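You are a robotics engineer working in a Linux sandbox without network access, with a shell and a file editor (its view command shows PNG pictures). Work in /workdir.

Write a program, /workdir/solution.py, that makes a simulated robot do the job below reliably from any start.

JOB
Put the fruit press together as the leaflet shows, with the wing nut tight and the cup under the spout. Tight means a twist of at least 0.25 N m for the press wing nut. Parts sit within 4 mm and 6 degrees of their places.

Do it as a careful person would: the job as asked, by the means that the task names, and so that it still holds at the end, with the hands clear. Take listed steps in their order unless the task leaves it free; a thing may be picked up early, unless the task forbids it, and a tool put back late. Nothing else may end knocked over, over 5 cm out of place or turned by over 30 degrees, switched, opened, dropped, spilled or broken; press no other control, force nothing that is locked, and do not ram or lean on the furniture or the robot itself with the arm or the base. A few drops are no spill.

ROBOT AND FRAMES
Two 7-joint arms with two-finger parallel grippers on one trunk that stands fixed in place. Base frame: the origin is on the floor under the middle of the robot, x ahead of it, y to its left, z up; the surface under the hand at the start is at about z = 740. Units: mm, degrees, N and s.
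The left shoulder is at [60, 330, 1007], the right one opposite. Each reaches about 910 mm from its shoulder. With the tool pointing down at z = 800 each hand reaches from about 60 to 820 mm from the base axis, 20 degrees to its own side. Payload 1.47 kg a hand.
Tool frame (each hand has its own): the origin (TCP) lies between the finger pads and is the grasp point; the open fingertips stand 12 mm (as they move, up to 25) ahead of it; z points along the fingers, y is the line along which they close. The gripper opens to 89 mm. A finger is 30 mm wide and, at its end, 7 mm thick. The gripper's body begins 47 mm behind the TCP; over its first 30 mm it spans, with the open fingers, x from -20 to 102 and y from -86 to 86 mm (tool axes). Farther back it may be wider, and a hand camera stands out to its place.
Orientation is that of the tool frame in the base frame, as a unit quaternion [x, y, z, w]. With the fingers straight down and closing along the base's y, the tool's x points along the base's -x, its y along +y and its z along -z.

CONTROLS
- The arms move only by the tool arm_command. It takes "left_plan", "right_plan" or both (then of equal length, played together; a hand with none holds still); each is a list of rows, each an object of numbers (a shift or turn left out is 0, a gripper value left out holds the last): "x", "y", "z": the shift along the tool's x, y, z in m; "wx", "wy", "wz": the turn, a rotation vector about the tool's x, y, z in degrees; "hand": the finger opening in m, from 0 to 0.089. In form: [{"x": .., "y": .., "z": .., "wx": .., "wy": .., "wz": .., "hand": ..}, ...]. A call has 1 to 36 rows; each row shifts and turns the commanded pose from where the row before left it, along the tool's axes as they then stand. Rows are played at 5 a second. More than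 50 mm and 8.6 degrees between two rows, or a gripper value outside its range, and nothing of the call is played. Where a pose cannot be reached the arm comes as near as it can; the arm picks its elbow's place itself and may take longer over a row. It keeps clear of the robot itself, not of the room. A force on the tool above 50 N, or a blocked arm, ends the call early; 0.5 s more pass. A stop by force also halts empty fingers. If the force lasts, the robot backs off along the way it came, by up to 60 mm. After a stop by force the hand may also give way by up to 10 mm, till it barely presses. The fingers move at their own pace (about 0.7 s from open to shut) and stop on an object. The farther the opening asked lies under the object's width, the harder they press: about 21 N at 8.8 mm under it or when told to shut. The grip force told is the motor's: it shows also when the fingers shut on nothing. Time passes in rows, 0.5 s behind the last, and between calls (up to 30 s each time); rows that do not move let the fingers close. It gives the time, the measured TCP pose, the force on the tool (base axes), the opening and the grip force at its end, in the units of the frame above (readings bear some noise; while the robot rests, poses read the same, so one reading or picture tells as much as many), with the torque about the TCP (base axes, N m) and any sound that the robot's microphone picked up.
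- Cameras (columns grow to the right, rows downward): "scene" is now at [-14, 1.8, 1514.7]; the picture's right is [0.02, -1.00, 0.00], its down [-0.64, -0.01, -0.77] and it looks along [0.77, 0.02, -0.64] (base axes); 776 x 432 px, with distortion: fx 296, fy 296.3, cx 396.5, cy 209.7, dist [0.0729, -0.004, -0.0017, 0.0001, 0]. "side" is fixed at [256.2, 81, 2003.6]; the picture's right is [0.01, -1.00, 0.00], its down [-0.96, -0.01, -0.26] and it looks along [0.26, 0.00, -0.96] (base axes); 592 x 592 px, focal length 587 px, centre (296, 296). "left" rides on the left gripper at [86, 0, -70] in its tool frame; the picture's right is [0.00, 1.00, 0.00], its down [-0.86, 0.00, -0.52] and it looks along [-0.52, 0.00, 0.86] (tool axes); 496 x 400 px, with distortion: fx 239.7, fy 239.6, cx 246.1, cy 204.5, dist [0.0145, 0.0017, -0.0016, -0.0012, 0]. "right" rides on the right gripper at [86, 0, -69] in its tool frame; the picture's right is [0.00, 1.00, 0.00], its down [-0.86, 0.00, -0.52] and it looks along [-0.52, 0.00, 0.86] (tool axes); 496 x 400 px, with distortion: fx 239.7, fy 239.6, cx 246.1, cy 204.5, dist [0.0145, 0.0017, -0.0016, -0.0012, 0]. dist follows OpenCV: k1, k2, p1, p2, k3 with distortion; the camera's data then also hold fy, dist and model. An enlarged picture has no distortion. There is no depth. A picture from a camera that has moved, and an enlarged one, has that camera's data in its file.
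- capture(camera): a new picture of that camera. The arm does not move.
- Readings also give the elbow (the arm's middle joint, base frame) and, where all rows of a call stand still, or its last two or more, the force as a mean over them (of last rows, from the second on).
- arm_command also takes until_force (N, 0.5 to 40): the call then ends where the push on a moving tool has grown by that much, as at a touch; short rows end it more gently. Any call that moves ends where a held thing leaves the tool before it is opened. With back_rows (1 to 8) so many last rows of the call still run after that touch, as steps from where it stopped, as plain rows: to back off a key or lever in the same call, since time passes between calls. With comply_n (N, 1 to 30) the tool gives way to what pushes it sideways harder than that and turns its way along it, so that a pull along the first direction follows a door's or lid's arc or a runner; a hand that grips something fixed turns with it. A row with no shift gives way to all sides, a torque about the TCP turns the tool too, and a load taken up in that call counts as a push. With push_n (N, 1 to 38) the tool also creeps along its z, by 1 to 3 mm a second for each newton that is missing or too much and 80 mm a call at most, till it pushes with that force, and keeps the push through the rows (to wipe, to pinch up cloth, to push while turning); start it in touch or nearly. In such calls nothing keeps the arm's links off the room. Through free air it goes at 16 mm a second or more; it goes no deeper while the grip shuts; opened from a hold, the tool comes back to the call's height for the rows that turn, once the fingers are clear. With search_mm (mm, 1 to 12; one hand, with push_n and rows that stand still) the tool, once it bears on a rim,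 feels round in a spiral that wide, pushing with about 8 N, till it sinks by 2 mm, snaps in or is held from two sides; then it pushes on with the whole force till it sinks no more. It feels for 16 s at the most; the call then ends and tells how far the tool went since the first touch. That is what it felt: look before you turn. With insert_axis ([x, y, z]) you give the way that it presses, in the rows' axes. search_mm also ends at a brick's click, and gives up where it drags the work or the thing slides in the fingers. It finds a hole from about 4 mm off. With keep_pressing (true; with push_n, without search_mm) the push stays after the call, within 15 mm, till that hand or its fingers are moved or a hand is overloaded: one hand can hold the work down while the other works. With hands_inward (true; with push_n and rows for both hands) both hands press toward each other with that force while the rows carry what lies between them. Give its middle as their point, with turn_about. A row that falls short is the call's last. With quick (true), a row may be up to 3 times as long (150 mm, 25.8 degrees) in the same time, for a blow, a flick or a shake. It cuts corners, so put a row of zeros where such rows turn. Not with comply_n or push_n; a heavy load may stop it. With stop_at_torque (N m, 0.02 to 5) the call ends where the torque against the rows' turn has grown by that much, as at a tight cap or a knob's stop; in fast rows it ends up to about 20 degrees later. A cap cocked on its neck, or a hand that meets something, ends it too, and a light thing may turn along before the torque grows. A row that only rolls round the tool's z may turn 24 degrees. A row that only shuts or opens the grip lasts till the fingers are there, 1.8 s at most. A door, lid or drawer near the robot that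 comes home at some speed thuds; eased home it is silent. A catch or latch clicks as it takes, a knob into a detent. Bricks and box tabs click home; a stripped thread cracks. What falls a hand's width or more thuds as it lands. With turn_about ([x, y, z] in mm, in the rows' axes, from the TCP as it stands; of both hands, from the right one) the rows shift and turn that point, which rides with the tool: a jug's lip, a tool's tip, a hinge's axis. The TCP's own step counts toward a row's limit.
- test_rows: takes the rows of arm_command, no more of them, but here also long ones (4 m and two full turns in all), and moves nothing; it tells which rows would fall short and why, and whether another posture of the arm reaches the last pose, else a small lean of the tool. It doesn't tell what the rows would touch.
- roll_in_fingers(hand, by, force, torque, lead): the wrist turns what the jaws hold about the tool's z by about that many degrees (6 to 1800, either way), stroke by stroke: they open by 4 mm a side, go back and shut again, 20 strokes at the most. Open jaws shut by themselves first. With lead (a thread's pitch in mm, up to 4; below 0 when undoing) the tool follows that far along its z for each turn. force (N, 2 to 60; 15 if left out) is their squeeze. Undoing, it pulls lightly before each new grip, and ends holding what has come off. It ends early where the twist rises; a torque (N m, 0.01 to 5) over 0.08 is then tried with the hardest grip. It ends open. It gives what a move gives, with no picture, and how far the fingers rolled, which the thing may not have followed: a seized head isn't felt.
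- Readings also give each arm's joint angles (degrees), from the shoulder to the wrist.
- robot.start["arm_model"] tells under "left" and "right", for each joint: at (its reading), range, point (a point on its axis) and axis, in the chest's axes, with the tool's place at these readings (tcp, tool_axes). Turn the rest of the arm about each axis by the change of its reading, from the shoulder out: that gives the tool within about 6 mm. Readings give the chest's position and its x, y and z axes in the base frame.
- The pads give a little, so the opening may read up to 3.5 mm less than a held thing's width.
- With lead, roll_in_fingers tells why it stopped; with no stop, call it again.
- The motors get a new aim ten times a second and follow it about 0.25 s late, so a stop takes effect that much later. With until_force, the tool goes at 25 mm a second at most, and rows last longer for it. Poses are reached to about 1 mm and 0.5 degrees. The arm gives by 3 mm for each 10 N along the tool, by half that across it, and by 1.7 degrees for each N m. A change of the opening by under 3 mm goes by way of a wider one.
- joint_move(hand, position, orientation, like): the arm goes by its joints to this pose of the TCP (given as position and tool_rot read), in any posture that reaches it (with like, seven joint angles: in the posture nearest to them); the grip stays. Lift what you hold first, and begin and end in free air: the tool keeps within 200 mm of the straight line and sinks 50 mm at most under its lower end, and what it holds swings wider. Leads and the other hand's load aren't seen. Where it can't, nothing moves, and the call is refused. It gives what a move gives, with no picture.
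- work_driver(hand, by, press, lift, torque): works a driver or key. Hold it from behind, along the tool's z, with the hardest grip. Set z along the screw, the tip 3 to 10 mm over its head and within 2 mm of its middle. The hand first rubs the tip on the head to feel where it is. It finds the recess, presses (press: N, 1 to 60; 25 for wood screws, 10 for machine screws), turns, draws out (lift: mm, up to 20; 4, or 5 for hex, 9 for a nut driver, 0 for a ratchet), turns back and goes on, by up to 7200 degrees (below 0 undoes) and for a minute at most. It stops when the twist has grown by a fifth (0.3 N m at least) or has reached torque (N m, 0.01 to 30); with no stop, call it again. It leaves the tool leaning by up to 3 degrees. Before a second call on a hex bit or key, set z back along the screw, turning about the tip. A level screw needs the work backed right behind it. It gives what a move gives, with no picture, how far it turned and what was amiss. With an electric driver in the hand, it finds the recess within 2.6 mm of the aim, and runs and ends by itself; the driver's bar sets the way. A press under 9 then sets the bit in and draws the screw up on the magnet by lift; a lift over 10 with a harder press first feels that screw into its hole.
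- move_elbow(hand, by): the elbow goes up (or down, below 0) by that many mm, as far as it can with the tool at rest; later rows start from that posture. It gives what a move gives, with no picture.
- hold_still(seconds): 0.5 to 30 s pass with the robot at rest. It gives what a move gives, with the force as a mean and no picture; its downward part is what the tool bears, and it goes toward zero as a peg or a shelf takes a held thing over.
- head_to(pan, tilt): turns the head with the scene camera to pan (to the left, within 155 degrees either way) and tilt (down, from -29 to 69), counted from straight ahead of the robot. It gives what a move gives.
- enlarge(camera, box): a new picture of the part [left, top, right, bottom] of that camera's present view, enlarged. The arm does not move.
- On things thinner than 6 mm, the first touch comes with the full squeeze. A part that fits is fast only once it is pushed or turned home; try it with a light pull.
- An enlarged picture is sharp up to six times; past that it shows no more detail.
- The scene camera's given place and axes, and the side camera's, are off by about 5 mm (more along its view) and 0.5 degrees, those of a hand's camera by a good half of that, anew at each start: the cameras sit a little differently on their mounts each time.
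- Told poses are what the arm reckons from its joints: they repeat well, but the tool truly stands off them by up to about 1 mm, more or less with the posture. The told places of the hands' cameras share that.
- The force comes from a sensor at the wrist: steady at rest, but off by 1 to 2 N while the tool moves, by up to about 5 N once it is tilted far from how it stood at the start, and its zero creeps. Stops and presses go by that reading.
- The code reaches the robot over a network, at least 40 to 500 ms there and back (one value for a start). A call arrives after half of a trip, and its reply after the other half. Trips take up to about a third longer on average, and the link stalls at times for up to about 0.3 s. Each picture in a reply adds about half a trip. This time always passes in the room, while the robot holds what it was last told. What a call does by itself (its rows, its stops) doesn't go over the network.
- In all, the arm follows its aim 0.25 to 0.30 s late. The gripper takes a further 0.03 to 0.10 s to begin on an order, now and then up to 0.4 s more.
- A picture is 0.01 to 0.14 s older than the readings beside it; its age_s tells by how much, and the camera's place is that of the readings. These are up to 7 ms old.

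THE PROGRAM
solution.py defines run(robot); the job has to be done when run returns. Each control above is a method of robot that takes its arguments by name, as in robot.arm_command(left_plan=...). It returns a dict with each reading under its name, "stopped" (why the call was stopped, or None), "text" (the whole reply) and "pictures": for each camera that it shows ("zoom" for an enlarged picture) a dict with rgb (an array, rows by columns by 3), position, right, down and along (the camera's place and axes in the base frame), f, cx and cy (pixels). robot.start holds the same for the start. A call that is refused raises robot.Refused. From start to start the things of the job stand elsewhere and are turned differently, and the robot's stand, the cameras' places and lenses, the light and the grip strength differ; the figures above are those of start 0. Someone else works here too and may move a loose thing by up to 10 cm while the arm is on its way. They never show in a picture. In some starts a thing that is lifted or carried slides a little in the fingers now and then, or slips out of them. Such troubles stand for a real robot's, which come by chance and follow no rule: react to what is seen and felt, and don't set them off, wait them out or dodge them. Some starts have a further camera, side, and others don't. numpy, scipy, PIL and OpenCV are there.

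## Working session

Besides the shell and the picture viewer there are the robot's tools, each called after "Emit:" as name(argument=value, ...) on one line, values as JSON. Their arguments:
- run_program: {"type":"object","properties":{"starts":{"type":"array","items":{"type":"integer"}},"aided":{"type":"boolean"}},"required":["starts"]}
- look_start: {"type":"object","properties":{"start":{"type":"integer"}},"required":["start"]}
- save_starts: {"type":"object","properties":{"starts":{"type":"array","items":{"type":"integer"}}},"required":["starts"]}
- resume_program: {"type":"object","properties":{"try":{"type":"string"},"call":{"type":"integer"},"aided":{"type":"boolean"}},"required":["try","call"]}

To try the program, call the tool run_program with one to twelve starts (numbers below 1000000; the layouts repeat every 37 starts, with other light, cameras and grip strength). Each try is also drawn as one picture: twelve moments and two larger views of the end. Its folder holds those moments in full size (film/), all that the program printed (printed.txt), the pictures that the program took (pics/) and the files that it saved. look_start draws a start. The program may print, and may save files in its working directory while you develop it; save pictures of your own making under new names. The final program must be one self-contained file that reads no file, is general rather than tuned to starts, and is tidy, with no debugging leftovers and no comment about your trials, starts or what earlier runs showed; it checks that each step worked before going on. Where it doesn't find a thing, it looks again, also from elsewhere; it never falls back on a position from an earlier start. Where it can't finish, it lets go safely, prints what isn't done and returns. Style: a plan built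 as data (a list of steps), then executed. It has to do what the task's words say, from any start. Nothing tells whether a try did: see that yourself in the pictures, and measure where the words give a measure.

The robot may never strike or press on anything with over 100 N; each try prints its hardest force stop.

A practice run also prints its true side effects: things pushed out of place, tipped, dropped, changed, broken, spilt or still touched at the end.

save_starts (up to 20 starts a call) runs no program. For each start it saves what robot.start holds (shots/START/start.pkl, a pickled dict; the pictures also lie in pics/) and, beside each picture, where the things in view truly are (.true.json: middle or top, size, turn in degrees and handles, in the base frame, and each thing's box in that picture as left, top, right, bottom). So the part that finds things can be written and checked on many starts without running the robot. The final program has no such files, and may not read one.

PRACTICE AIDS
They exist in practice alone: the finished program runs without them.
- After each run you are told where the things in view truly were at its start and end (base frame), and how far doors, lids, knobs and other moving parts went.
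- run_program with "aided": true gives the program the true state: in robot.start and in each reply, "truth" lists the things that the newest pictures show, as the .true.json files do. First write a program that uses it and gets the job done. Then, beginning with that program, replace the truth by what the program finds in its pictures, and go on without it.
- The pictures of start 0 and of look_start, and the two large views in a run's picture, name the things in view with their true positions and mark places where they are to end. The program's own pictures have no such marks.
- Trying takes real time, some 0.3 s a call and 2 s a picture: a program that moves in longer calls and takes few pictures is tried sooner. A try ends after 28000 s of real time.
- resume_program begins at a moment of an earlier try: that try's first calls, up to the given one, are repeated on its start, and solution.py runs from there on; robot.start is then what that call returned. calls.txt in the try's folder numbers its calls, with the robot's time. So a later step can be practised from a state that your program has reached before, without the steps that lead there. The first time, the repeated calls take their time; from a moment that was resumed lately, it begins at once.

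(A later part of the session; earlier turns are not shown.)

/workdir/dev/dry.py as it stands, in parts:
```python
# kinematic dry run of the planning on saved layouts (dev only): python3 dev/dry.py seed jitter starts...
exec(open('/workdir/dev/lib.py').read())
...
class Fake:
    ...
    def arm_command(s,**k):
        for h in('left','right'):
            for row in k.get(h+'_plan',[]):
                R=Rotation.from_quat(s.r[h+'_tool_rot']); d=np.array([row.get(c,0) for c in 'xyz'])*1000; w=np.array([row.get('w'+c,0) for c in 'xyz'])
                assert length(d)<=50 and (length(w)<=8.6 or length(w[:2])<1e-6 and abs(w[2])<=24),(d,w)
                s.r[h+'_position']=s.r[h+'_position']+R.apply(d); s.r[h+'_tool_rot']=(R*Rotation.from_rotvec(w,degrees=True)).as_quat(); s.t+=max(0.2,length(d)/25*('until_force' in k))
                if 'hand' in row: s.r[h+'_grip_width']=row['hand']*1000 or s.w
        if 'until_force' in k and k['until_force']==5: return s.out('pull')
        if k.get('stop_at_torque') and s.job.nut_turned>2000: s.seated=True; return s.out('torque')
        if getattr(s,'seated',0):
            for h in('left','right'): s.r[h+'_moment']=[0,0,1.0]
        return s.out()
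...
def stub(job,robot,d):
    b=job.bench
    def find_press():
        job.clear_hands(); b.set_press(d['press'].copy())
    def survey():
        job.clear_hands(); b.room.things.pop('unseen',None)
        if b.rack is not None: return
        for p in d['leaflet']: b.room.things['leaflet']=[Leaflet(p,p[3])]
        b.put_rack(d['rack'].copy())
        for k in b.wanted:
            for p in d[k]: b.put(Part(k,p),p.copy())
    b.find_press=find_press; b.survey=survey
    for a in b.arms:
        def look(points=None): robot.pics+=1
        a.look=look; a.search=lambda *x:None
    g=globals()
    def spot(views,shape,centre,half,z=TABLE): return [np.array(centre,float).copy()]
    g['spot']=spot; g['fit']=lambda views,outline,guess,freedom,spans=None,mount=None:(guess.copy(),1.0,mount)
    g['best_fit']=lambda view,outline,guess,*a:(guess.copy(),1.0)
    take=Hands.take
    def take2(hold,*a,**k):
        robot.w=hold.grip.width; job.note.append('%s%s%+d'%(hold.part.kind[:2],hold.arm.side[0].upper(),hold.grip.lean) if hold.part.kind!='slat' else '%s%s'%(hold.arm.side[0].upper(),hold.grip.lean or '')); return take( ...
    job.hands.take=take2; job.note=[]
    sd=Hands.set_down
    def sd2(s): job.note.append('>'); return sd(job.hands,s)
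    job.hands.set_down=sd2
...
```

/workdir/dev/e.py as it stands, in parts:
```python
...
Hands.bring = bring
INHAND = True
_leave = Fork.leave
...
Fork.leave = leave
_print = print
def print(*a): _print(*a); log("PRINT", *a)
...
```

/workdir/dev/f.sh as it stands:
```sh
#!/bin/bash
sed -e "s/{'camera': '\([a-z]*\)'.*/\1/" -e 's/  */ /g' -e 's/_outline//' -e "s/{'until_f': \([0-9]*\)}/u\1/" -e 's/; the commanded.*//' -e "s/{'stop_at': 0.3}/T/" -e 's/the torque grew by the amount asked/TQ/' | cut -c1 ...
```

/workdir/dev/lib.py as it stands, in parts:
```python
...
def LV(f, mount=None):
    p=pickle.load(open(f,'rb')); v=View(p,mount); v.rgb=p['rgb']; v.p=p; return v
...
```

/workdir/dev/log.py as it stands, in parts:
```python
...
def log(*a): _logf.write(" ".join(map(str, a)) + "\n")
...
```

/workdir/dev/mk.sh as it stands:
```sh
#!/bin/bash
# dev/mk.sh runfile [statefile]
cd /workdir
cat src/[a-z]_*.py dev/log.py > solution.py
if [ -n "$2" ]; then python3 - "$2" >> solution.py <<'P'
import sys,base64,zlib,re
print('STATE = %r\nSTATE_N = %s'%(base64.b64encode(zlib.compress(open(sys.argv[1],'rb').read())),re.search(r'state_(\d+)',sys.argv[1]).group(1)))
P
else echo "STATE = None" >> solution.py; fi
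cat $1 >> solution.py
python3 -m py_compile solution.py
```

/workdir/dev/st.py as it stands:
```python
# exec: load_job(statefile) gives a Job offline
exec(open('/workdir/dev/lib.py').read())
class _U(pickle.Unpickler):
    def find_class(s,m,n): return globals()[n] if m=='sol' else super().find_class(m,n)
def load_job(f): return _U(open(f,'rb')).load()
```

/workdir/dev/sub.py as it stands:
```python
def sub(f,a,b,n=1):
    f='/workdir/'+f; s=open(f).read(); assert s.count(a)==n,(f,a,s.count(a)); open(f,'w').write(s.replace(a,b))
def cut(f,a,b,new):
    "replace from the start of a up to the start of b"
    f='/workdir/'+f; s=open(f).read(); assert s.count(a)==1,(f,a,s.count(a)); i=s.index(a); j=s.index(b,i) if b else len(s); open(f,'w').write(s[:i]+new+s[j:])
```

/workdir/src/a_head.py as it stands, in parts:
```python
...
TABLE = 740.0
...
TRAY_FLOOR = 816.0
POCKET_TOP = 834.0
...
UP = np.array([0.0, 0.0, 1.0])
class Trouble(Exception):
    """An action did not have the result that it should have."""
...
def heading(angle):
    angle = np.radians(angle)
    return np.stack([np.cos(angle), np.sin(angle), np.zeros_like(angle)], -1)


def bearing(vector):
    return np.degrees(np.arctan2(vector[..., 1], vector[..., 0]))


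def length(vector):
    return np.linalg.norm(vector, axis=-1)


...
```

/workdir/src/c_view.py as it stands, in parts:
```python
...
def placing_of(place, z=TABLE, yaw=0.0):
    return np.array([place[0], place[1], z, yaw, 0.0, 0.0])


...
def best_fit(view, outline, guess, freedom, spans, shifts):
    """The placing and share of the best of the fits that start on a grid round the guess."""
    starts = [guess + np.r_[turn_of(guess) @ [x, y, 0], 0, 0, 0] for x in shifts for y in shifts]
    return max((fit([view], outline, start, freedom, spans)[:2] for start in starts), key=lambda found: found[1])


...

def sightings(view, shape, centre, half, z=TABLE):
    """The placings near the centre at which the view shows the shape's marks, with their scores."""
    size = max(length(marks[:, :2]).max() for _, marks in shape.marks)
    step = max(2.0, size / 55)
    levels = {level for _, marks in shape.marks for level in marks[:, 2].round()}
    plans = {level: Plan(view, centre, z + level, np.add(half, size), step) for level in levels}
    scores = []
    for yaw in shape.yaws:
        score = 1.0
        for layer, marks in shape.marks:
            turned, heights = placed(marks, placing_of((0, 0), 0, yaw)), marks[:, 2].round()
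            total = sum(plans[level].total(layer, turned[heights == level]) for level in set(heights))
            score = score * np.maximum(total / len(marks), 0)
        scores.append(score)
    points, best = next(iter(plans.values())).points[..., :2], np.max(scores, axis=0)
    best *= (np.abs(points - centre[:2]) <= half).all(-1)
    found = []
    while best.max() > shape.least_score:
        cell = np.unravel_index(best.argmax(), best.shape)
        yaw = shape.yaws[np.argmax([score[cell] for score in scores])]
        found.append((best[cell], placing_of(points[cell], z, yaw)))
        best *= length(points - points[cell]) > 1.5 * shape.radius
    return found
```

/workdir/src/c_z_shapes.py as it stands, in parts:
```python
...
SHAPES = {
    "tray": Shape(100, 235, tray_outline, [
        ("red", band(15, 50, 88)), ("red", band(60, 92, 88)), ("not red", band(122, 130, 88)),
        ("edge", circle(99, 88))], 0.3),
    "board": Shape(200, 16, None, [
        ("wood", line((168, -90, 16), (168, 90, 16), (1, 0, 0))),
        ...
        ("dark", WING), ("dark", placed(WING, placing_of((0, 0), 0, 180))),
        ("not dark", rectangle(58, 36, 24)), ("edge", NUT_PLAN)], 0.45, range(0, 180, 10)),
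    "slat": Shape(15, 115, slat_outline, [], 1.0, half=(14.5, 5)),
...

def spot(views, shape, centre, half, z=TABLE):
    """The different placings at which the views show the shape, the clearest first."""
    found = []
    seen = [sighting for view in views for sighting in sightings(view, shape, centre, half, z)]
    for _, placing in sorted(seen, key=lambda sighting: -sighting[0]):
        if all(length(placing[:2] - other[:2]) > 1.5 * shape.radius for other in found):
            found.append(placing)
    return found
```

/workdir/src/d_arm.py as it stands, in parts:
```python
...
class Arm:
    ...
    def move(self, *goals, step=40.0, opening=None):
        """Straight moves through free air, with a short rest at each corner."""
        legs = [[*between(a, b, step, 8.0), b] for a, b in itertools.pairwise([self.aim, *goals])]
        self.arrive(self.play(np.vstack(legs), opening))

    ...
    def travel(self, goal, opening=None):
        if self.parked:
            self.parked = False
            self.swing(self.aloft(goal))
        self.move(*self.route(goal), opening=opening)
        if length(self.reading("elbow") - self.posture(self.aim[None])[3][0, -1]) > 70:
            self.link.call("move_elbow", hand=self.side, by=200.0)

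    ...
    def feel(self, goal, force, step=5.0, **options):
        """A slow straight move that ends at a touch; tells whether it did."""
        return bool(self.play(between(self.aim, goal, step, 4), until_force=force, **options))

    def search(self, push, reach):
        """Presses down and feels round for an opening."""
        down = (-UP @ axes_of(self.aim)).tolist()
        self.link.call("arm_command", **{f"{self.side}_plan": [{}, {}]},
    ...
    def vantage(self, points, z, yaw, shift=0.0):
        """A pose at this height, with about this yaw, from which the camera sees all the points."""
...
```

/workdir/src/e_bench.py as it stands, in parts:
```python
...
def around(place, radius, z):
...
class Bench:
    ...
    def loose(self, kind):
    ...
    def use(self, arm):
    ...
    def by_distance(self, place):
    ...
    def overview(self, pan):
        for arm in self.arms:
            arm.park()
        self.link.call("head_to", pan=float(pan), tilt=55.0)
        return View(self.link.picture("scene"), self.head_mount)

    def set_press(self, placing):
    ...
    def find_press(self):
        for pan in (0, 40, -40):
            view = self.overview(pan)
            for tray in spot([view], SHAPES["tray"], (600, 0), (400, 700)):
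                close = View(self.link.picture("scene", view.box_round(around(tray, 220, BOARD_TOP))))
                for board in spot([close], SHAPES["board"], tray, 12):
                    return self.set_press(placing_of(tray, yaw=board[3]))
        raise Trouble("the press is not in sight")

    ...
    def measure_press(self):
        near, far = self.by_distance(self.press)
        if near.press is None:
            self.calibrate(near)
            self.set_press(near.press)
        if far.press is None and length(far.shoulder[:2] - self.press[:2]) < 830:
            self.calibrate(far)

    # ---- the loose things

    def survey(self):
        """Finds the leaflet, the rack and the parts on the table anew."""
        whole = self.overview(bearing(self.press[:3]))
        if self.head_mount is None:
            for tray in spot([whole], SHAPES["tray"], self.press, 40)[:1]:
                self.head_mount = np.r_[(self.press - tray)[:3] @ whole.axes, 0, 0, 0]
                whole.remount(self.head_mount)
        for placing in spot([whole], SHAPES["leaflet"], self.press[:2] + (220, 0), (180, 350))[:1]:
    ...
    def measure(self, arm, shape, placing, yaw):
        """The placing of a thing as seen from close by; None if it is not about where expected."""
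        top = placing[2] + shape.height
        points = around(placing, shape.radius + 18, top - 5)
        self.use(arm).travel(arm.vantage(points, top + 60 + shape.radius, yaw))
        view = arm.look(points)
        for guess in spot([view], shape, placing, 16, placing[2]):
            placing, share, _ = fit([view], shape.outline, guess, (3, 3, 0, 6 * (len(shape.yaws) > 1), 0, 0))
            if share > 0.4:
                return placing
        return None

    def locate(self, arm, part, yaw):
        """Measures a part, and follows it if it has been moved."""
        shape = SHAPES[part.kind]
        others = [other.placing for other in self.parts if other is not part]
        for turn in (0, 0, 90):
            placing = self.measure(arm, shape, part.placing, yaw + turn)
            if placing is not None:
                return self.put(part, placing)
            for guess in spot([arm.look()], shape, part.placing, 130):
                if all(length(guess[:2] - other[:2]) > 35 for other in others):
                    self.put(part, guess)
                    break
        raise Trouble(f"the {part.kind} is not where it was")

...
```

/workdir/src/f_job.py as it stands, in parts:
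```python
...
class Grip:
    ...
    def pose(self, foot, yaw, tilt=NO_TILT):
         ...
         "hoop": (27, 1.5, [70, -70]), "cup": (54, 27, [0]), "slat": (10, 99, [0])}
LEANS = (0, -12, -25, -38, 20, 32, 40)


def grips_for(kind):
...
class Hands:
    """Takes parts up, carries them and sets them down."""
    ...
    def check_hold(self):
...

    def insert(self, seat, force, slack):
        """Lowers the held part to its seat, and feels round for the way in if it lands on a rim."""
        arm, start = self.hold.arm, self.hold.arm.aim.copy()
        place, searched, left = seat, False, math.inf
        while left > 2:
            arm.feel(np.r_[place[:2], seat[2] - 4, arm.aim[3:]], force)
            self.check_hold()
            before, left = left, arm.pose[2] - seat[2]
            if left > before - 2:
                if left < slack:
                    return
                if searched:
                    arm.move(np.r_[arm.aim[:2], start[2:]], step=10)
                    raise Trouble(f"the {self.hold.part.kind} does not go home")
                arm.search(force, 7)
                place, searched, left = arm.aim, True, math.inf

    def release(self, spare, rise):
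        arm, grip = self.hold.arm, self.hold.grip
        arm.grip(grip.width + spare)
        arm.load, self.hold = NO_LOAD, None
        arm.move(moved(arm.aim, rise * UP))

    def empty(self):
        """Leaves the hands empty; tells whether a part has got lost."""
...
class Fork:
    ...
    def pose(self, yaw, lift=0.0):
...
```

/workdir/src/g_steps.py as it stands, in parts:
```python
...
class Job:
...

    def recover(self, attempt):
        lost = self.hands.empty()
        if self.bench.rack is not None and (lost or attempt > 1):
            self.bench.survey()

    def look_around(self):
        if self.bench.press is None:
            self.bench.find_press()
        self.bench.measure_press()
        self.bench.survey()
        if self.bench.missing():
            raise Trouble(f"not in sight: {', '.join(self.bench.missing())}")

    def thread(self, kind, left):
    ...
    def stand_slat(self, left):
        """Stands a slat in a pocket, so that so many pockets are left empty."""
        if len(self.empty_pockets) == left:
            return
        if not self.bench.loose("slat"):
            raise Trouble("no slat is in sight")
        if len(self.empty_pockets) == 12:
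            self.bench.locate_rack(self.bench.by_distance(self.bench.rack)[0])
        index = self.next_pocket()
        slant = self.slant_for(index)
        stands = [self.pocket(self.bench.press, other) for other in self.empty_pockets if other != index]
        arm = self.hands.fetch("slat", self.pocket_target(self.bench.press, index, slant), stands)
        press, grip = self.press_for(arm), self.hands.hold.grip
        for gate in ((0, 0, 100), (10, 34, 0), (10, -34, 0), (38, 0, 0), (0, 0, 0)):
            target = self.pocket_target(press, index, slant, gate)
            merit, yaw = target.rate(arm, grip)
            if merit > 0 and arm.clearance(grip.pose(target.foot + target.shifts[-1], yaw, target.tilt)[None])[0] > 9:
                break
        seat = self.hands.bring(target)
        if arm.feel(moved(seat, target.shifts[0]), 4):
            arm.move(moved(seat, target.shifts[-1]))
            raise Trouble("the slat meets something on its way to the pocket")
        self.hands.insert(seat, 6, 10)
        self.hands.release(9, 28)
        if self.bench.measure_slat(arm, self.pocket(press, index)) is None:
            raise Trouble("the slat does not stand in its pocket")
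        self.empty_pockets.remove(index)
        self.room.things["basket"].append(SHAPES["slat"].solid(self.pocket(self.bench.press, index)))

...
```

```bash
cd /workdir && for r in 020_start9 021_start9 022_start41 022_start55 022_start44 022_start47 021_start5 021_start12 021_start0; do echo "$r: $(grep INHAND runs/$r/log.txt | sed -e 's/ *INHAND //' -e 's/\(^[a-z]*\)[a-z0-9 ]*\[/\1[/' -e 's/  */ /g' -e 's/ tilt / t/' -e 's/\[ /[/' -e 's/^slat//' | head -17 | tr '\n' ';')"; done; tail -3 runs/022_start41/calls.txt | cut -c1-200
```

```text
020_start9: 
021_start9: plate[-1.2 -0.4 -6.7] t1;spacer[1.1 -0.7 0.1] t0;spacer[-0.2 -0. -0.6] t0;spacer[0.5 0.8 -102.5] t0;[1.5 -0.3 -0.1] t0;[-0.7 -0.5 -0. ] t0;[0.1 -0.3 0.8] t0;[0.2 -0.9 0.8] t0;[-0.7 -0. -2.3] t0;[-0.2 -0.2 -0.2] t0;[0.1 0. 0.2] t0;[0.3 -0.4 -7.5] t1;[0.5 -0.2 0. ] t0;[-0.3 0.6 -2.5] t1;[-0. 0.4 0.4] t0;[-0.6 -0.5 0.7] t0;[-0.4 -0.1 0.4] t0;
022_start41: plate[0.5 -0.4 -0.3] t0;spacer[-0. 36.1 -147.2] t0;spacer[-1.2 -0.3 0.2] t0;spacer[-2.6 -0. -3.4] t2;[-0.1 0.8 0.4] t0;[-0.5 0.4 0.6] t0;[-0.2 0.4 0.1] t1;[-0.4 0.7 0.5] t0;[-0.1 -0.3 0.7] t0;[-0. -0.7 0.4] t1;[-0.7 1.2 0.7] t0;[-0.5 1. 0.2] t0;[0.4 1.5 0.8] t0;[0.1 1.4 0.6] t0;[-0.6 -0.5 0.2] t0;[0. 0.8 -0.2] t0;hoop[-2.2 -0.9 -66.5] t0;
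022_start55: plate[0.8 0.5 0.7] t0;spacer[0.5 -0.1 0.6] t0;spacer[-0.9 -0.1 -0.1] t0;spacer[-0.4 1.5 -101.8] t0;[1.6 -0.8 -0.3] t0;[1.5 1.6 -0.2] t0;[0.2 1. 0.7] t0;[-0. 1. -0.2] t0;[0.1 0.1 -0.6] t0;[0.4 0.4 0.4] t0;[2.8 -0.1 0.3] t1;[5.8 1.3 1.7] t4;[2.1 -0.5 -0.4] t0;[0.1 0.9 -0. ] t0;[0.5 -0.1 -0.5] t0;[1.8 0.5 -0.1] t0;[1.3 -0.5 -0.2] t0;
022_start44: plate[1.3 0.3 0.9] t0;spacer[0.9 0.7 0.6] t0;spacer[0.3 1.1 0.6] t0;spacer[2.1 -0.4 -103. ] t0;[0.4 -1.2 -0. ] t1;[-0.3 -0.4 0.4] t0;[-0.3 -0.3 -0.2] t1;[-0.3 1.3 0.8] t0;[-0.5 0.8 0.3] t0;[1.1 -0.6 0.9] t0;[-1. 0.8 1. ] t0;[0.8 1.2 0.4] t0;[-0.4 0.3 0.3] t0;[-0.4 0.1 -0. ] t1;[1. -0.3 0.7] t0;[-0.3 0.7 1. ] t0;hoop[1.6 -1.1 -97.3] t0;
022_start47: plate[1.3 -0.8 1.2] t1;spacer[2.1 0.6 1.1] t0;spacer[0.7 0.8 -0.1] t0;spacer[-0.1 -0.8 -103.5] t0;[0. 0.7 0.2] t0;[-0.3 0.6 -0.3] t0;[-0.3 -0.3 -0.4] t0;[1.1 0.1 -0.5] t0;[-0.9 0.6 0.2] t0;[-1. -0.4 -0.1] t1;[-0.1 0.5 0.1] t0;[0.5 0.4 0.2] t1;[0.4 -0.4 0.1] t0;[0. 0.5 0. ] t0;[-1.7 0.2 -0.5] t0;[0.4 0.1 0.1] t0;hoop[-154.5 39.8 80.5] t0;
021_start5: plate[-1.3 0.1 0.8] t0;spacer[-0.9 -0.4 0.2] t0;spacer[-0.2 0.1 0.3] t0;spacer[0.7 -0.1 -103.4] t0;[1. -0.4 0.1] t0;[1.2 -0.3 -0.4] t1;[1. -0.5 0.1] t0;[1.2 -0.6 -0.2] t0;[0.5 0.6 0.1] t0;[0.7 -0.6 0.4] t1;[1. -0.2 0.2] t0;[1. -0. -0.4] t0;[1.5 0.4 0. ] t0;[0.5 -0.7 -0.1] t0;[0.9 0.3 -0.6] t0;[0.8 0.1 -0.8] t0;hoop[0.1 -1. -96.3] t0;
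021_start12: plate[0.4 -0.7 -0.2] t0;spacer[35.9 -7.5 -147.6] t0;spacer[-0.1 0.5 -0. ] t0;spacer[0.8 -0.2 0.1] t0;[0.3 -0.1 -0.1] t0;[-0. -0.2 0.2] t1;[-0.2 -0.5 0.2] t0;[0.2 0.1 -0.4] t0;[-0.2 0.2 0.5] t0;[-0.7 -0.1 -0.5] t0;[0.6 -0.3 0.1] t0;[0. -0.7 0.2] t0;[-0.1 -0.8 0. ] t0;[0. 0.2 -0.3] t0;[0.3 -0.2 0.4] t0;[-0.8 -0.1 0.1] t0;hoop[1.5 0.4 -66.7] t0;
021_start0: plate[0. 0.8 0.1] t0;spacer[0.9 0.1 0.2] t0;spacer[-0.7 -0.2 -0.6] t0;spacer[1.2 -1.5 -103.2] t0;[0.7 0.1 0.2] t0;[1. 0.5 -0.2] t0;[0.9 0.6 -0.4] t0;[0.7 -0.4 -0.6] t0;[0.6 0.7 -0.3] t1;[0.4 0.3 -0.3] t0;[0. 0.9 0.3] t0;[1.6 0.6 0.3] t0;[1. -0.2 0. ] t0;[-0.2 -0.4 0.2] t0;[0.6 0.5 -0.2] t0;[0.4 0.9 0.2] t0;hoop[0.2 0.9 -98.9] t0;
379 859.5 s joint_move
380 859.6 s capture
381 859.8 s enlarge
```

```bash
cd /workdir && grep -A16 "== put the pressing" runs/022_start44/log.txt | tail -8 | dev/f.sh 130; echo; grep -A42 "== stand slat 7" runs/022_start55/log.txt | dev/f.sh 150 | sed 's/ M\[[^]]*\]//'; echo;  grep -A16 "== fit the hoop" runs/022_start44/log.txt | tail -7| dev/f.sh 130
```

```text
 #36 t83 r n1 p[540.5, -570.4, 785.1] e[-70. 40.1 -0.2] F[-0.7, 0.0, -0.1] M[0.05, -0.06, -0.03] w52.1 
 #37 t85 r n3 p[540.0, -570.3, 830.1] e[-70. 40.1 -0.2] F[-0.5, -0.2, -1.5] M[0.03, -0.07, -0.04] w52.1 
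 #38 t90 r n18 p[666.1, -125.2, 1034.2] e[-80. 40.2 0.2] F[-0.5, 0.1, -1.5] M[-0.01, -0.06, -0.05] w52.1 
 #39 enlarge right
 INHAND plate pressing plate [1.3 0.3 0.9] tilt 0
 #40 t99 r n36 u8 p[666.1, -124.8, 860.9] e[-80.1 40.2 0. ] F[-1.5, 0.0, 0.0] M[0.1, 0.03, -0.06] w52.1 row 36: TOUCH 
 #41 t100 r n1 p[666.1, -124.8, 860.8] e[-80.1 40.1 0.1] F[-0.6, 0.1, 0.0] M[0.0, -0.09, -0.04] w70.3 
 #42 t102 r n5 p[665.8, -125.9, 1010.1] e[-80. 40.2 0.2] F[-0.5, 0.2, -0.4] M[0.02, -0.05, -0.03] w70.3 

== stand slat 7 in its pocket
 #169 t389 l n26 p[554.3, 292.6, 900.8] e[-78.7 31.9 -0.3] F[-0.4, -0.5, 0.0] w34.0 
 #170 move_elbow {'hand': 'left', 'by': 200.0}
 #171 enlarge left
 fit slat [550.6 302.1 746. 101.7 -0.1 0.1] moved [-2. 1.6 0. 0.1] share 0.78
 #172 t393 l n6 u4 p[552.9, 294.6, 875.0] e[-78.4 32. 0.1] F[-0.1, -0.8, 0.6] w34.0 
 #173 t394 l n1 p[552.9, 294.6, 874.8] e[-78.3 32. 0.1] F[-0.2, -1.0, 0.5] w10.0 
 #174 t395 l n2 p[552.5, 294.8, 901.5] e[-78.3 32. 0.1] F[0.0, -0.6, -0.4] w10.0 
 #175 t403 l n34 p[738.9, 57.3, 1076.0] e[104.1 31.9 -0.2] F[-0.3, -0.1, -0.9] w10.0 
 #176 enlarge left
 INHAND slat press slat [ 2.8 -0.1 0.3] tilt 1
 #177 t408 l n20 u4 p[739.0, 59.1, 975.9] e[104.3 31.9 -0.1] F[0.0, -0.2, -1.4] w10.0 
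 #178 t410 l n8 u6 p[739.6, 59.7, 962.9] e[104.1 31.9 -0.2] F[0.4, 0.2, -0.8] w10.0 row 6: TOUCH 
 #179 t411 l n5 u6 p[739.1, 59.6, 962.8] e[104. 32. -0.6] F[0.2, -0.6, -0.3] w10.0 row 3: TOUCH 
 #180 t428 l n2 {'push_n': 6, 'search_': 7} p[744.8, 60.9, 961.7] e[104.5 31.5 0.6] F[-2.6, 1.3, 4.1] w10.3 ['the left tool went 
 #181 t429 l n4 u6 p[744.5, 59.7, 961.0] e[104.5 31.8 0.5] F[-1.2, -0.6, 0.3] w10.3 row 3: TOUCH 
 #182 t430 l n4 u6 p[744.7, 59.8, 961.0] e[104.6 31.9 0.4] F[-1.3, -0.5, -0.3] w10.3 row 3: TOUCH 
 #183 t432 l n3 p[745.2, 61.0, 977.5] e[103.5 32.6 -0.7] F[0.3, 0.3, -1.2] w10.0 
PRINT stand slat 7 in its pocket: the slat does not go home
 #184 t440 l n36 p[555.2, 293.1, 899.6] e[-78.3 31.9 0.6] F[-0.3, -0.6, -0.6] w10.0 
 #185 enlarge left
 INHAND slat press slat [5.8 1.3 1.7] tilt 4
 #186 t441 l n6 u3 p[555.2, 293.1, 890.3] e[-78.2 31.9 0.4] F[0.2, -0.8, 1.1] w10.0 row 4: TOUCH 
 #187 t442 l n4 u3 p[555.2, 293.1, 890.3] e[-78.1 31.8 0.5] F[-0.1, -1.0, 1.0] w10.0 row 2: TOUCH 
 #188 t457 l n2 {'push_n': 3, 'search_': 7} p[552.6, 299.6, 873.7] e[-78.9 33.3 -0.7] F[-0.6, -1.1, 1.1] w10.0 row 2: it sank an
 #189 t458 l n1 u3 p[552.6, 299.6, 873.7] e[-78.8 33.3 -0.6] F[-0.1, -1.1, 1.0] w10.0 row 1: TOUCH 
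 #190 t459 l n1 p[552.6, 299.5, 873.7] e[-78.9 33.3 -0.7] F[0.1, -1.0, 0.4] w18.8 
 #191 t460 l n2 p[553.0, 299.6, 901.9] e[-78.8 33.3 -0.6] F[-0.5, -0.7, 0.3] w19.2 
 #192 t462 l n2 p[554.7, 293.6, 900.1] e[-78.6 32.1 -0.2] F[-0.4, -0.8, 0.2] w34.0 
 #193 enlarge left
 fit slat [550.2 301.9 746. -78.4 0.1 -0.3] moved [-2.5 1.4 0. -0. ] share 0.78
 #194 t465 l n6 u4 p[552.5, 294.3, 874.7] e[-78.6 32.1 -0.2] F[-0.2, -0.9, 0.4] w34.0 
 #195 t466 l n1 p[552.3, 294.4, 874.9] e[-78.6 32.1 -0.2] F[-0.2, -0.7, 0.7] w10.0 
 #196 t467 l n2 p[551.9, 294.9, 900.6] e[-78.6 32.1 -0.2] F[-0.3, -0.9, 0.3] w10.0 
 #197 t475 l n35 p[737.6, 58.5, 1076.8] e[104.2 32.2 0.2] F[0.2, -0.4, -0.8] w10.0 
 #198 enlarge left
 INHAND slat press slat [ 2.1 -0.5 -0.4] tilt 0
 #199 t480 l n20 u4 p[737.4, 59.8, 977.5] e[104.2 32.2 0.1] F[0.2, -0.3, -1.2] w10.0 
 #200 t482 l n8 u6 p[737.5, 58.0, 945.2] e[103.9 32.8 -0.1] F[-0.2, -2.4, 2.3] w10.0 
 #201 t484 l n1 p[737.6, 58.1, 945.1] e[103.9 33. -0.1] F[0.0, -0.4, -1.2] w18.8 
 #202 t485 l n2 p[737.1, 59.7, 969.6] e[103.9 32.2 -0.3] F[0.1, -0.2, -0.5] w18.8 
 #203 enlarge left
 fit slat [740.8 47.8 816. 464.1 0.5 0. ] moved [ 1.2 -3.2 0. 0. ] share 1.00

 #247 t623 r n5 u4 p[698.5, -571.1, 767.0] e[40. -0.2 -0.1] F[-0.4, 1.2, -0.1] M[-0.18, -0.08, 0.01] w50.8 
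 #248 t625 r n1 p[698.4, -571.2, 767.2] e[39.9 -0.3 0. ] F[-0.9, 1.1, 0.6] M[-0.04, 0.14, -0.02] w26.5 
 #249 t626 r n3 p[697.4, -571.2, 811.9] e[40. -0.2 0.2] F[-0.4, 1.2, -2.6] M[-0.04, 0.04, -0.01] w26.5 
 #250 t632 r n19 p[619.6, -65.7, 1017.9] e[40. -0.2 -0.1] F[-0.5, 1.1, -2.6] M[-0.03, 0.02, 0.0] w26.5 
 #251 enlarge right
 INHAND hoop spacer block [ 1.6 -1.1 -97.3] tilt 0
 #252 t637 r n16 u10 p[620.9, -65.6, 946.6] e[40. -0.2 -0.2] F[-1.0, 0.8, 2.5] M[-0.13, 0.1, 0.0] w26.5 
```

```bash
cd /workdir && cat > tmp/e1.py <<'E'
exec(open('/workdir/dev/sub.py').read())
sub('src/c_view.py','def sightings(view, shape, centre, half, z=TABLE):','def sightings(view, shape, centre, half, z=TABLE, strictness=1.0):')
sub('src/c_view.py','best.max() > shape.least_score:','best.max() > strictness * shape.least_score:')
sub('src/c_z_shapes.py','def spot(views, shape, centre, half, z=TABLE):','def spot(views, shape, centre, half, z=TABLE, strictness=1.0):')
sub('src/c_z_shapes.py','sightings(view, shape, centre, half, z)]','sightings(view, shape, centre, half, z, strictness)]')
f='src/e_bench.py'
sub(f,'spot([view], shape, placing, 16, placing[2]):','spot([view], shape, placing, 16, placing[2], strictness=0.4):')
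sub(f,'            if share > 0.4:\n','            if share > 0.45:\n')
sub(f,'spot([arm.look()], shape, part.placing, 130):','spot([arm.look()], shape, part.placing, 130, strictness=0.7):')
sub(f,'''                    return self.set_press(placing_of(tray, yaw=board[3]))
''','''                    for arm in self.arms:
                        arm.press = None
                    return self.set_press(placing_of(tray, yaw=board[3]))
''')
sub(f,'''    # ---- the loose things
''','''    def follow_press(self):
        """Makes up for a small shift of the press, which stands loose on the table."""
        arm = self.use(self.by_distance(self.press)[0])
        points = around(self.press, 105, POCKET_TOP)
        arm.travel(arm.vantage(points, 1040, bearing(self.press[:3] - arm.shoulder)))
        placing, share = best_fit(arm.look(points), tray_outline, arm.press, (3, 3, 0, 2, 0, 0), (3, 2, 1),
                                  (-6, 0, 6))
        shift = placing - arm.press
        if share > 0.25 and length(shift) > 1.5:
            for each in self.arms:
                each.press = None if each.press is None else each.press + shift
            self.set_press(arm.press)

    # ---- the loose things
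''')
f='src/f_job.py'
cut(f,'    def insert(self','    def release(self','''    def lower(self, seat, force):
        """Lowers the held part till it rests on something; gives its height over the seat."""
        arm, before = self.hold.arm, math.inf
        while True:
            arm.feel(np.r_[seat[:2], seat[2] - 4.5, arm.aim[3:]], force)
            self.check_hold()
            height = arm.pose[2] - seat[2]
            if height < 2 or height > before - 2:
                return height
            before = height

    def insert(self, seat, force, slack):
        """Lowers the held part to its seat, and tries round for the way in if it lands on a rim."""
        arm, kind, start = self.hold.arm, self.hold.part.kind, self.hold.arm.aim.copy()
        height = self.lower(seat, force)
        for along, across in PECKS if kind == "slat" else ():
            if height >= slack:
                place = seat[:3] + along * heading(seat[3]) + across * heading(seat[3] + 90)
                above = np.r_[arm.aim[:2], seat[2] + height + 3, arm.aim[3:]]
                arm.move(above, np.r_[place[:2], above[2:]])
                height = self.lower(np.r_[place, seat[3:]], force)
        if height >= slack and kind != "slat":
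            arm.search(force, 7)
            height = self.lower(np.r_[arm.aim[:2], seat[2:]], force)
        if not -3.5 < height < slack:
            arm.move(np.r_[arm.aim[:2], start[2:]], step=10)
            raise Trouble(f"the {kind} does not find its seat")

''')
sub(f,'''LEANS = (0, -12, -25, -38, 20, 32, 40)
''','''LEANS = (0, -12, -25, -38, 20, 32, 40)
PECKS = [(-2.5, 0), (2.5, 0), (0, -2), (0, 2), (-5, 0), (5, 0), (-2.5, 2), (2.5, -2), (-2.5, -2), (2.5, 2)]
''')
f='src/g_steps.py'
sub(f,'self.hands.insert(seat, 6, 10)','self.hands.insert(seat, 6, 14)')
cut(f,'    def recover(self','    def look_around','''    def recover(self, attempt):
        """Empties the hands and, unless the trouble was a first and slight one, looks round anew."""
        lost = self.hands.empty()
        if self.bench.rack is None or not (lost or attempt > 1):
            return
        if self.stack_top == TRAY_FLOOR and not lost:
            self.bench.find_press()
        self.bench.measure_press()
        if self.stack_top > TRAY_FLOOR:
            self.bench.follow_press()
        self.bench.survey()

''')
sub(f,'''        if self.bench.press is None:
            self.bench.find_press()
''','''        if self.bench.rack is None:
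            self.bench.find_press()
''')
sub('dev/e.py','_print = print','''_release = Hands.release
def release(self, spare, rise):
    h = self.hold; _release(self, spare, rise)
    if h.part.kind in ("hoop", "nut") or h.part.kind in ("plate", "washer") and rise > 50: h.arm.look(); log("   AFTER", h.part.kind, h.arm.press, h.arm.mount)
Hands.release = release
_print = print''')
sub('dev/e.py','INHAND = True','INHAND = False')
sub('dev/dry.py','def spot(views,shape,centre,half,z=TABLE)','def spot(views,shape,centre,half,z=TABLE,strictness=1)')
sub('dev/dry.py',"    take=Hands.take","    g['fit_press']=lambda views,rough:(rough.copy(),1.0,np.zeros(6))\n    take=Hands.take")
sub('dev/dry.py',"        if 'until_force' in k and k['until_force']==5","""        if k.get('until_force') in (3,6,8,10):
            for h in('left','right'):
                if h+'_plan' in k and s.job.hands.hold: s.r[h+'_position']=s.r[h+'_position']+3*UP
        if 'until_force' in k and k['until_force']==5""")
E
python3 tmp/e1.py; cat > tmp/n4.py <<'E'
exec(open('/workdir/dev/st.py').read())
import dataclasses,re
for d in sorted(_g.glob('runs/02[012]*')):
    L=open(d+'/log.txt').read(); pics=re.findall(r'#(\d+) enlarge .*scene',L)[1:3]
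    job=load_job(sorted(_g.glob(d+'/state_*.pkl'),key=lambda f:int(f.split('_')[-1][:-4]))[0]); b=job.bench
    V=[LV(d+'/p%03d.pkl'%int(n),b.head_mount) for n in pics]; nut=b.loose('nut')[0].placing
    S=[s for v in V for s in sightings(v,SHAPES['nut'],b.press,b.TABLE_HALF,strictness=0.3)]
    print(d,[round(float(s),2) for s,p in S if length((p-nut)[:2])<20],'false',sorted([round(float(s),2) for s,p in S if length((p-nut)[:2])>=20])[-3:])
E
python3 tmp/n4.py; cat dev/drysteps.py
```

```text
runs/020_start0 [0.57] false [0.18, 0.19, 0.2]
runs/020_start9 [0.5] false []
runs/021_start0 [0.56] false [0.17, 0.18, 0.21]
runs/021_start12 [0.7, 0.65] false [0.19, 0.2, 0.23]
runs/021_start5 [0.6] false [0.15, 0.18, 0.23]
runs/021_start9 [0.5] false []
runs/022_start41 [0.79] false []
runs/022_start44 [0.79] false []
runs/022_start47 [0.7, 0.64] false []
runs/022_start55 [0.65] false []
for step in PLAN+[LAST_STEP]:
    try: step.action(job,*step.arguments)
    except Trouble as e: res='TROUBLE '+step.name+': '+str(e); break
```

```bash
cd /workdir && sed -i 's/("edge", NUT_PLAN)\], 0.45/("edge", NUT_PLAN)], 0.38/' src/c_z_shapes.py && (export OMP_NUM_THREADS=1; timeout 500 python3 dev/dry.py 0 0 2 3 | cut -c1-200) && dev/mk.sh dev/e.py
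```

```text
2 [399. 286.] ok sim756 calls317 pics49 cpu39 plR+40 spR+40 spR+40 spL+0 L L L L L L L L L L L L hoL+0 waR-12 nuL-12 cuL+20
3 [450. 115.] ok sim746 calls315 pics49 cpu37 plR+40 spR+40 spR+40 spL+0 L L L L L L L L L L L L hoR+0 waL-12 nuL+32 cuL+20
```

Emit:
run_program(starts=[39,40,43,45,48,50], aided=true)

```text
start 39: the program ran to its end; ended at 700 s after 292 calls; force stops 0; side effects: press slat10 is still touched; picture: runs/023_start39/film.png
truly, at the start (base frame, mm): fruit press base middle [399.0, 249.0, 857.0], turned -90.0 degrees; press slat middle [369.0, 625.0, 803.0], turned -90.0 degrees; press slat middle [369.0, 565.0, 803.0], turned -90.0 degrees; press slat middle [369.0, 505.0, 803.0], turned -90.0 degrees; press slat middle [369.0, 445.0, 803.0], turned -90.0 degrees; press slat middle [435.0, 625.0, 803.0], turned -90.0 degrees; press slat middle [435.0, 565.0, 803.0], turned -90.0 degrees; press slat middle [435.0, 505.0, 803.0], turned -90.0 degrees; press slat middle [435.0, 445.0, 803.0], turned -90.0 degrees; press slat middle [501.0, 625.0, 803.0], turned -90.0 degrees; press slat middle [501.0, 565.0, 803.0], turned -90.0 degrees; press slat middle [501.0, 505.0, 803.0], turned -90.0 degrees; press slat middle [501.0, 445.0, 803.0], turned -90.0 degrees; pressing plate middle [347.0, -143.0, 760.0], turned 0.0 degrees; spacer block middle [310.0, 23.0, 755.0], turned -139.0 degrees; spacer block middle [582.0, 167.0, 755.0], turned -143.0 degrees
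truly, at the end (base frame, mm): fruit press base middle [399.0, 249.0, 857.0], turned -90.0 degrees; press slat middle [435.0, 347.0, 873.0], turned 150.0 degrees; press slat middle [460.0, 252.0, 873.0], turned -120.0 degrees; press slat middle [434.0, 227.0, 873.0], turned -150.0 degrees; press slat middle [400.0, 217.0, 873.0], turned 180.0 degrees; press slat middle [326.0, 287.0, 874.0], turned 90.0 degrees; press slat middle [400.0, 357.0, 873.0], turned 180.0 degrees; press slat middle [460.0, 321.0, 873.0], turned 120.0 degrees; press slat middle [469.0, 286.0, 873.0], turned 90.0 degrees; press slat middle [501.0, 625.0, 803.0], turned -90.0 degrees; press slat middle [498.0, 575.0, 825.0], turned -90.0 degrees; press slat middle [339.0, 322.0, 873.0], turned -120.0 degrees; press slat middle [365.0, 348.0, 873.0], turned -150.0 degrees; pressing plate middle [400.0, 287.0, 836.0], turned -65.0 degrees; spacer block middle [400.0, 287.0, 871.0], turned 21.0 degrees; spacer block middle [400.0, 286.0, 931.0], turned -133.0 degrees
put the pressing plate on the spindle: the plate has been moved
stand slat 10 in its pocket: the slat slipped out of the fingers
stand slat 10 in its pocket: the left hand did not arrive: it fell short
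stand slat 10 in its pocket: the slat meets something on its way to the pocket
stand slat 10 in its pocket: the slat does not find its seat
stand slat 10 in its pocket: the slat does not find its seat
GAVE UP stand slat 10 in its pocket

start 40: the program ran to its end; ended at 807 s after 346 calls; force stops 0; side effects: none; picture: runs/023_start40/film.png
truly, at the start (base frame, mm): fruit press base middle [449.0, 78.0, 857.0], turned -91.0 degrees; press slat middle [466.0, 453.0, 803.0], turned -89.0 degrees; press slat middle [467.0, 393.0, 803.0], turned -89.0 degrees; press slat middle [468.0, 333.0, 803.0], turned -89.0 degrees; press slat middle [470.0, 273.0, 803.0], turned -89.0 degrees; press slat middle [532.0, 455.0, 803.0], turned -89.0 degrees; press slat middle [533.0, 395.0, 803.0], turned -89.0 degrees; press slat middle [534.0, 335.0, 803.0], turned -89.0 degrees; press slat middle [536.0, 275.0, 803.0], turned -89.0 degrees; press slat middle [598.0, 456.0, 803.0], turned -89.0 degrees; press slat middle [599.0, 396.0, 803.0], turned -89.0 degrees; press slat middle [600.0, 336.0, 803.0], turned -89.0 degrees; press slat middle [602.0, 276.0, 803.0], turned -89.0 degrees; pressing plate middle [348.0, -361.0, 760.0], turned -86.0 degrees; spacer block middle [479.0, -144.0, 755.0], turned 70.0 degrees; spacer block middle [379.0, -131.0, 755.0], turned -54.0 degrees
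truly, at the end (base frame, mm): fruit press base middle [449.0, 78.0, 857.0], turned -91.0 degrees; press slat middle [519.0, 114.0, 873.0], turned 89.0 degrees; press slat middle [484.0, 55.0, 873.0], turned -151.0 degrees; press slat middle [449.0, 45.0, 873.0], turned -1.0 degrees; press slat middle [509.0, 79.0, 873.0], turned 59.0 degrees; press slat middle [415.0, 177.0, 873.0], turned -151.0 degrees; press slat middle [485.0, 176.0, 873.0], turned 149.0 degrees; press slat middle [510.0, 149.0, 873.0], turned -61.0 degrees; press slat middle [450.0, 185.0, 873.0], turned -1.0 degrees; press slat middle [414.0, 55.0, 873.0], turned 149.0 degrees; press slat middle [379.0, 116.0, 873.0], turned 90.0 degrees; press slat middle [389.0, 151.0, 873.0], turned 59.0 degrees; press slat middle [388.0, 81.0, 873.0], turned -61.0 degrees; pressing plate middle [450.0, 115.0, 836.0], turned 64.0 degrees; spacer block middle [449.0, 115.0, 901.0], turned 179.0 degrees; spacer block middle [450.0, 116.0, 871.0], turned 115.0 degrees

start 43: the program ran to its end; ended at 763 s after 344 calls; force stops 0; side effects: none; picture: runs/023_start43/film.png
truly, at the start (base frame, mm): fruit press base middle [410.0, 222.0, 857.0], turned -90.0 degrees; press slat middle [330.0, 605.0, 803.0], turned -85.0 degrees; press slat middle [336.0, 545.0, 803.0], turned -85.0 degrees; press slat middle [342.0, 485.0, 803.0], turned -85.0 degrees; press slat middle [347.0, 426.0, 803.0], turned -85.0 degrees; press slat middle [396.0, 611.0, 803.0], turned -85.0 degrees; press slat middle [402.0, 551.0, 803.0], turned -85.0 degrees; press slat middle [407.0, 492.0, 803.0], turned -85.0 degrees; press slat middle [413.0, 432.0, 803.0], turned -85.0 degrees; press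 slat middle [462.0, 617.0, 803.0], turned -85.0 degrees; press slat middle [467.0, 557.0, 803.0], turned -85.0 degrees; press slat middle [473.0, 498.0, 803.0], turned -85.0 degrees; press slat middle [479.0, 438.0, 803.0], turned -85.0 degrees; pressing plate middle [297.0, -199.0, 760.0], turned -62.0 degrees; spacer block middle [571.0, 175.0, 755.0], turned -48.0 degrees; spacer block middle [377.0, -39.0, 755.0], turned -21.0 degrees
truly, at the end (base frame, mm): fruit press base middle [410.0, 222.0, 857.0], turned -90.0 degrees; press slat middle [446.0, 321.0, 873.0], turned 150.0 degrees; press slat middle [471.0, 225.0, 873.0], turned -120.0 degrees; press slat middle [445.0, 199.0, 873.0], turned -150.0 degrees; press slat middle [410.0, 190.0, 873.0], turned 180.0 degrees; press slat middle [350.0, 295.0, 873.0], turned -120.0 degrees; press slat middle [410.0, 330.0, 873.0], turned 180.0 degrees; press slat middle [470.0, 295.0, 873.0], turned 120.0 degrees; press slat middle [480.0, 260.0, 873.0], turned 90.0 degrees; press slat middle [375.0, 200.0, 873.0], turned 150.0 degrees; press slat middle [350.0, 225.0, 873.0], turned 120.0 degrees; press slat middle [340.0, 260.0, 873.0], turned 90.0 degrees; press slat middle [375.0, 320.0, 873.0], turned -150.0 degrees; pressing plate middle [411.0, 260.0, 836.0], turned 78.0 degrees; spacer block middle [411.0, 260.0, 931.0], turned -38.0 degrees; spacer block middle [410.0, 260.0, 871.0], turned 109.0 degrees

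start 45: the program ran to its end; ended at 835 s after 362 calls; force stops 0; side effects: none; picture: runs/023_start45/film.png
truly, at the start (base frame, mm): fruit press base middle [406.0, 164.0, 857.0], turned -91.0 degrees; press slat middle [465.0, 599.0, 803.0], turned -117.0 degrees; press slat middle [437.0, 546.0, 803.0], turned -117.0 degrees; press slat middle [410.0, 492.0, 803.0], turned -117.0 degrees; press slat middle [382.0, 439.0, 803.0], turned -117.0 degrees; press slat middle [523.0, 569.0, 803.0], turned -117.0 degrees; press slat middle [496.0, 515.0, 803.0], turned -117.0 degrees; press slat middle [468.0, 462.0, 803.0], turned -117.0 degrees; press slat middle [441.0, 409.0, 803.0], turned -117.0 degrees; press slat middle [582.0, 539.0, 803.0], turned -117.0 degrees; press slat middle [555.0, 485.0, 803.0], turned -117.0 degrees; press slat middle [527.0, 432.0, 803.0], turned -117.0 degrees; press slat middle [500.0, 379.0, 803.0], turned -117.0 degrees; pressing plate middle [419.0, -254.0, 760.0], turned -90.0 degrees; spacer block middle [562.0, -18.0, 755.0], turned -1.0 degrees; spacer block middle [395.0, -68.0, 755.0], turned 176.0 degrees
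truly, at the end (base frame, mm): fruit press base middle [406.0, 164.0, 857.0], turned -91.0 degrees; press slat middle [347.0, 238.0, 873.0], turned -121.0 degrees; press slat middle [467.0, 235.0, 873.0], turned 119.0 degrees; press slat middle [440.0, 140.0, 873.0], turned -151.0 degrees; press slat middle [405.0, 131.0, 873.0], turned 179.0 degrees; press slat middle [345.0, 167.0, 873.0], turned 119.0 degrees; press slat middle [408.0, 271.0, 873.0], turned 179.0 degrees; press slat middle [476.0, 199.0, 873.0], turned 88.0 degrees; press slat middle [466.0, 165.0, 873.0], turned -121.0 degrees; press slat middle [371.0, 142.0, 873.0], turned 149.0 degrees; press slat middle [337.0, 203.0, 873.0], turned 89.0 degrees; press slat middle [373.0, 263.0, 873.0], turned -151.0 degrees; press slat middle [443.0, 261.0, 873.0], turned 149.0 degrees; pressing plate middle [407.0, 201.0, 836.0], turned 49.0 degrees; spacer block middle [407.0, 201.0, 931.0], turned 29.0 degrees; spacer block middle [406.0, 202.0, 871.0], turned 136.0 degrees

start 48: the program ran to its end; ended at 728 s after 332 calls; force stops 0; side effects: none; picture: runs/023_start48/film.png
truly, at the start (base frame, mm): fruit press base middle [404.0, 124.0, 857.0], turned -89.0 degrees; press slat middle [330.0, 522.0, 803.0], turned -91.0 degrees; press slat middle [329.0, 462.0, 803.0], turned -91.0 degrees; press slat middle [328.0, 402.0, 803.0], turned -91.0 degrees; press slat middle [327.0, 342.0, 803.0], turned -91.0 degrees; press slat middle [396.0, 521.0, 803.0], turned -91.0 degrees; press slat middle [395.0, 461.0, 803.0], turned -91.0 degrees; press slat middle [394.0, 401.0, 803.0], turned -91.0 degrees; press slat middle [393.0, 341.0, 803.0], turned -91.0 degrees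; press slat middle [462.0, 520.0, 803.0], turned -91.0 degrees; press slat middle [461.0, 460.0, 803.0], turned -91.0 degrees; press slat middle [460.0, 400.0, 803.0], turned -91.0 degrees; press slat middle [459.0, 340.0, 803.0], turned -91.0 degrees; pressing plate middle [369.0, -336.0, 760.0], turned -157.0 degrees; spacer block middle [233.0, 28.0, 755.0], turned 160.0 degrees; spacer block middle [461.0, -98.0, 755.0], turned 32.0 degrees
truly, at the end (base frame, mm): fruit press base middle [404.0, 124.0, 857.0], turned -89.0 degrees; press slat middle [404.0, 92.0, 873.0], turned -179.0 degrees; press slat middle [465.0, 127.0, 873.0], turned -119.0 degrees; press slat middle [333.0, 161.0, 873.0], turned -89.0 degrees; press slat middle [343.0, 126.0, 873.0], turned 121.0 degrees; press slat middle [464.0, 197.0, 873.0], turned 121.0 degrees; press slat middle [473.0, 162.0, 873.0], turned 91.0 degrees; press slat middle [480.0, 284.0, 764.0], turned -123.0 degrees; press slat middle [439.0, 102.0, 873.0], turned -149.0 degrees; press slat middle [342.0, 197.0, 873.0], turned -119.0 degrees; press slat middle [368.0, 222.0, 873.0], turned -149.0 degrees; press slat middle [403.0, 232.0, 873.0], turned -179.0 degrees; press slat middle [438.0, 222.0, 873.0], turned 151.0 degrees; pressing plate middle [404.0, 162.0, 836.0], turned 173.0 degrees; spacer block middle [404.0, 162.0, 871.0], turned -149.0 degrees; spacer block middle [404.0, 162.0, 901.0], turned 142.0 degrees
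stand slat 3 in its pocket: the left hand did not arrive: stopped in row 9 (left hand): the held thing left the tool; the commanded pose is now the measured one
stand slat 12 in its pocket: no slat is in sight
stand slat 12 in its pocket: no slat is in sight
stand slat 12 in its pocket: no slat is in sight
stand slat 12 in its pocket: no slat is in sight
stand slat 12 in its pocket: no slat is in sight
GAVE UP stand slat 12 in its pocket

start 50: the program ran to its end; ended at 781 s after 336 calls; force stops 0; side effects: none; picture: runs/023_start50/film.png
truly, at the start (base frame, mm): fruit press base middle [440.0, 275.0, 857.0], turned -93.0 degrees; press slat middle [471.0, 713.0, 803.0], turned -95.0 degrees; press slat middle [466.0, 654.0, 803.0], turned -95.0 degrees; press slat middle [461.0, 594.0, 803.0], turned -95.0 degrees; press slat middle [456.0, 534.0, 803.0], turned -95.0 degrees; press slat middle [536.0, 708.0, 803.0], turned -95.0 degrees; press slat middle [531.0, 648.0, 803.0], turned -95.0 degrees; press slat middle [526.0, 588.0, 803.0], turned -95.0 degrees; press slat middle [521.0, 529.0, 803.0], turned -95.0 degrees; press slat middle [602.0, 703.0, 803.0], turned -95.0 degrees; press slat middle [597.0, 643.0, 803.0], turned -95.0 degrees; press slat middle [592.0, 583.0, 803.0], turned -95.0 degrees; press slat middle [587.0, 523.0, 803.0], turned -95.0 degrees; pressing plate middle [331.0, -72.0, 760.0], turned 29.0 degrees; spacer block middle [435.0, 78.0, 755.0], turned -169.0 degrees; spacer block middle [615.0, 183.0, 755.0], turned -13.0 degrees
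truly, at the end (base frame, mm): fruit press base middle [440.0, 275.0, 857.0], turned -93.0 degrees; press slat middle [445.0, 383.0, 873.0], turned 178.0 degrees; press slat middle [511.0, 309.0, 873.0], turned 87.0 degrees; press slat middle [474.0, 250.0, 873.0], turned -152.0 degrees; press slat middle [438.0, 243.0, 873.0], turned 177.0 degrees; press slat middle [371.0, 316.0, 873.0], turned 87.0 degrees; press slat middle [410.0, 375.0, 873.0], turned -152.0 degrees; press slat middle [504.0, 345.0, 873.0], turned 117.0 degrees; press slat middle [501.0, 275.0, 873.0], turned -122.0 degrees; press slat middle [405.0, 254.0, 873.0], turned 148.0 degrees; press slat middle [380.0, 280.0, 873.0], turned 118.0 degrees; press slat middle [383.0, 350.0, 873.0], turned -122.0 degrees; press slat middle [479.0, 371.0, 873.0], turned 147.0 degrees; pressing plate middle [442.0, 313.0, 836.0], turned 89.0 degrees; spacer block middle [442.0, 312.0, 871.0], turned -139.0 degrees; spacer block middle [442.0, 313.0, 901.0], turned 68.0 degrees
```

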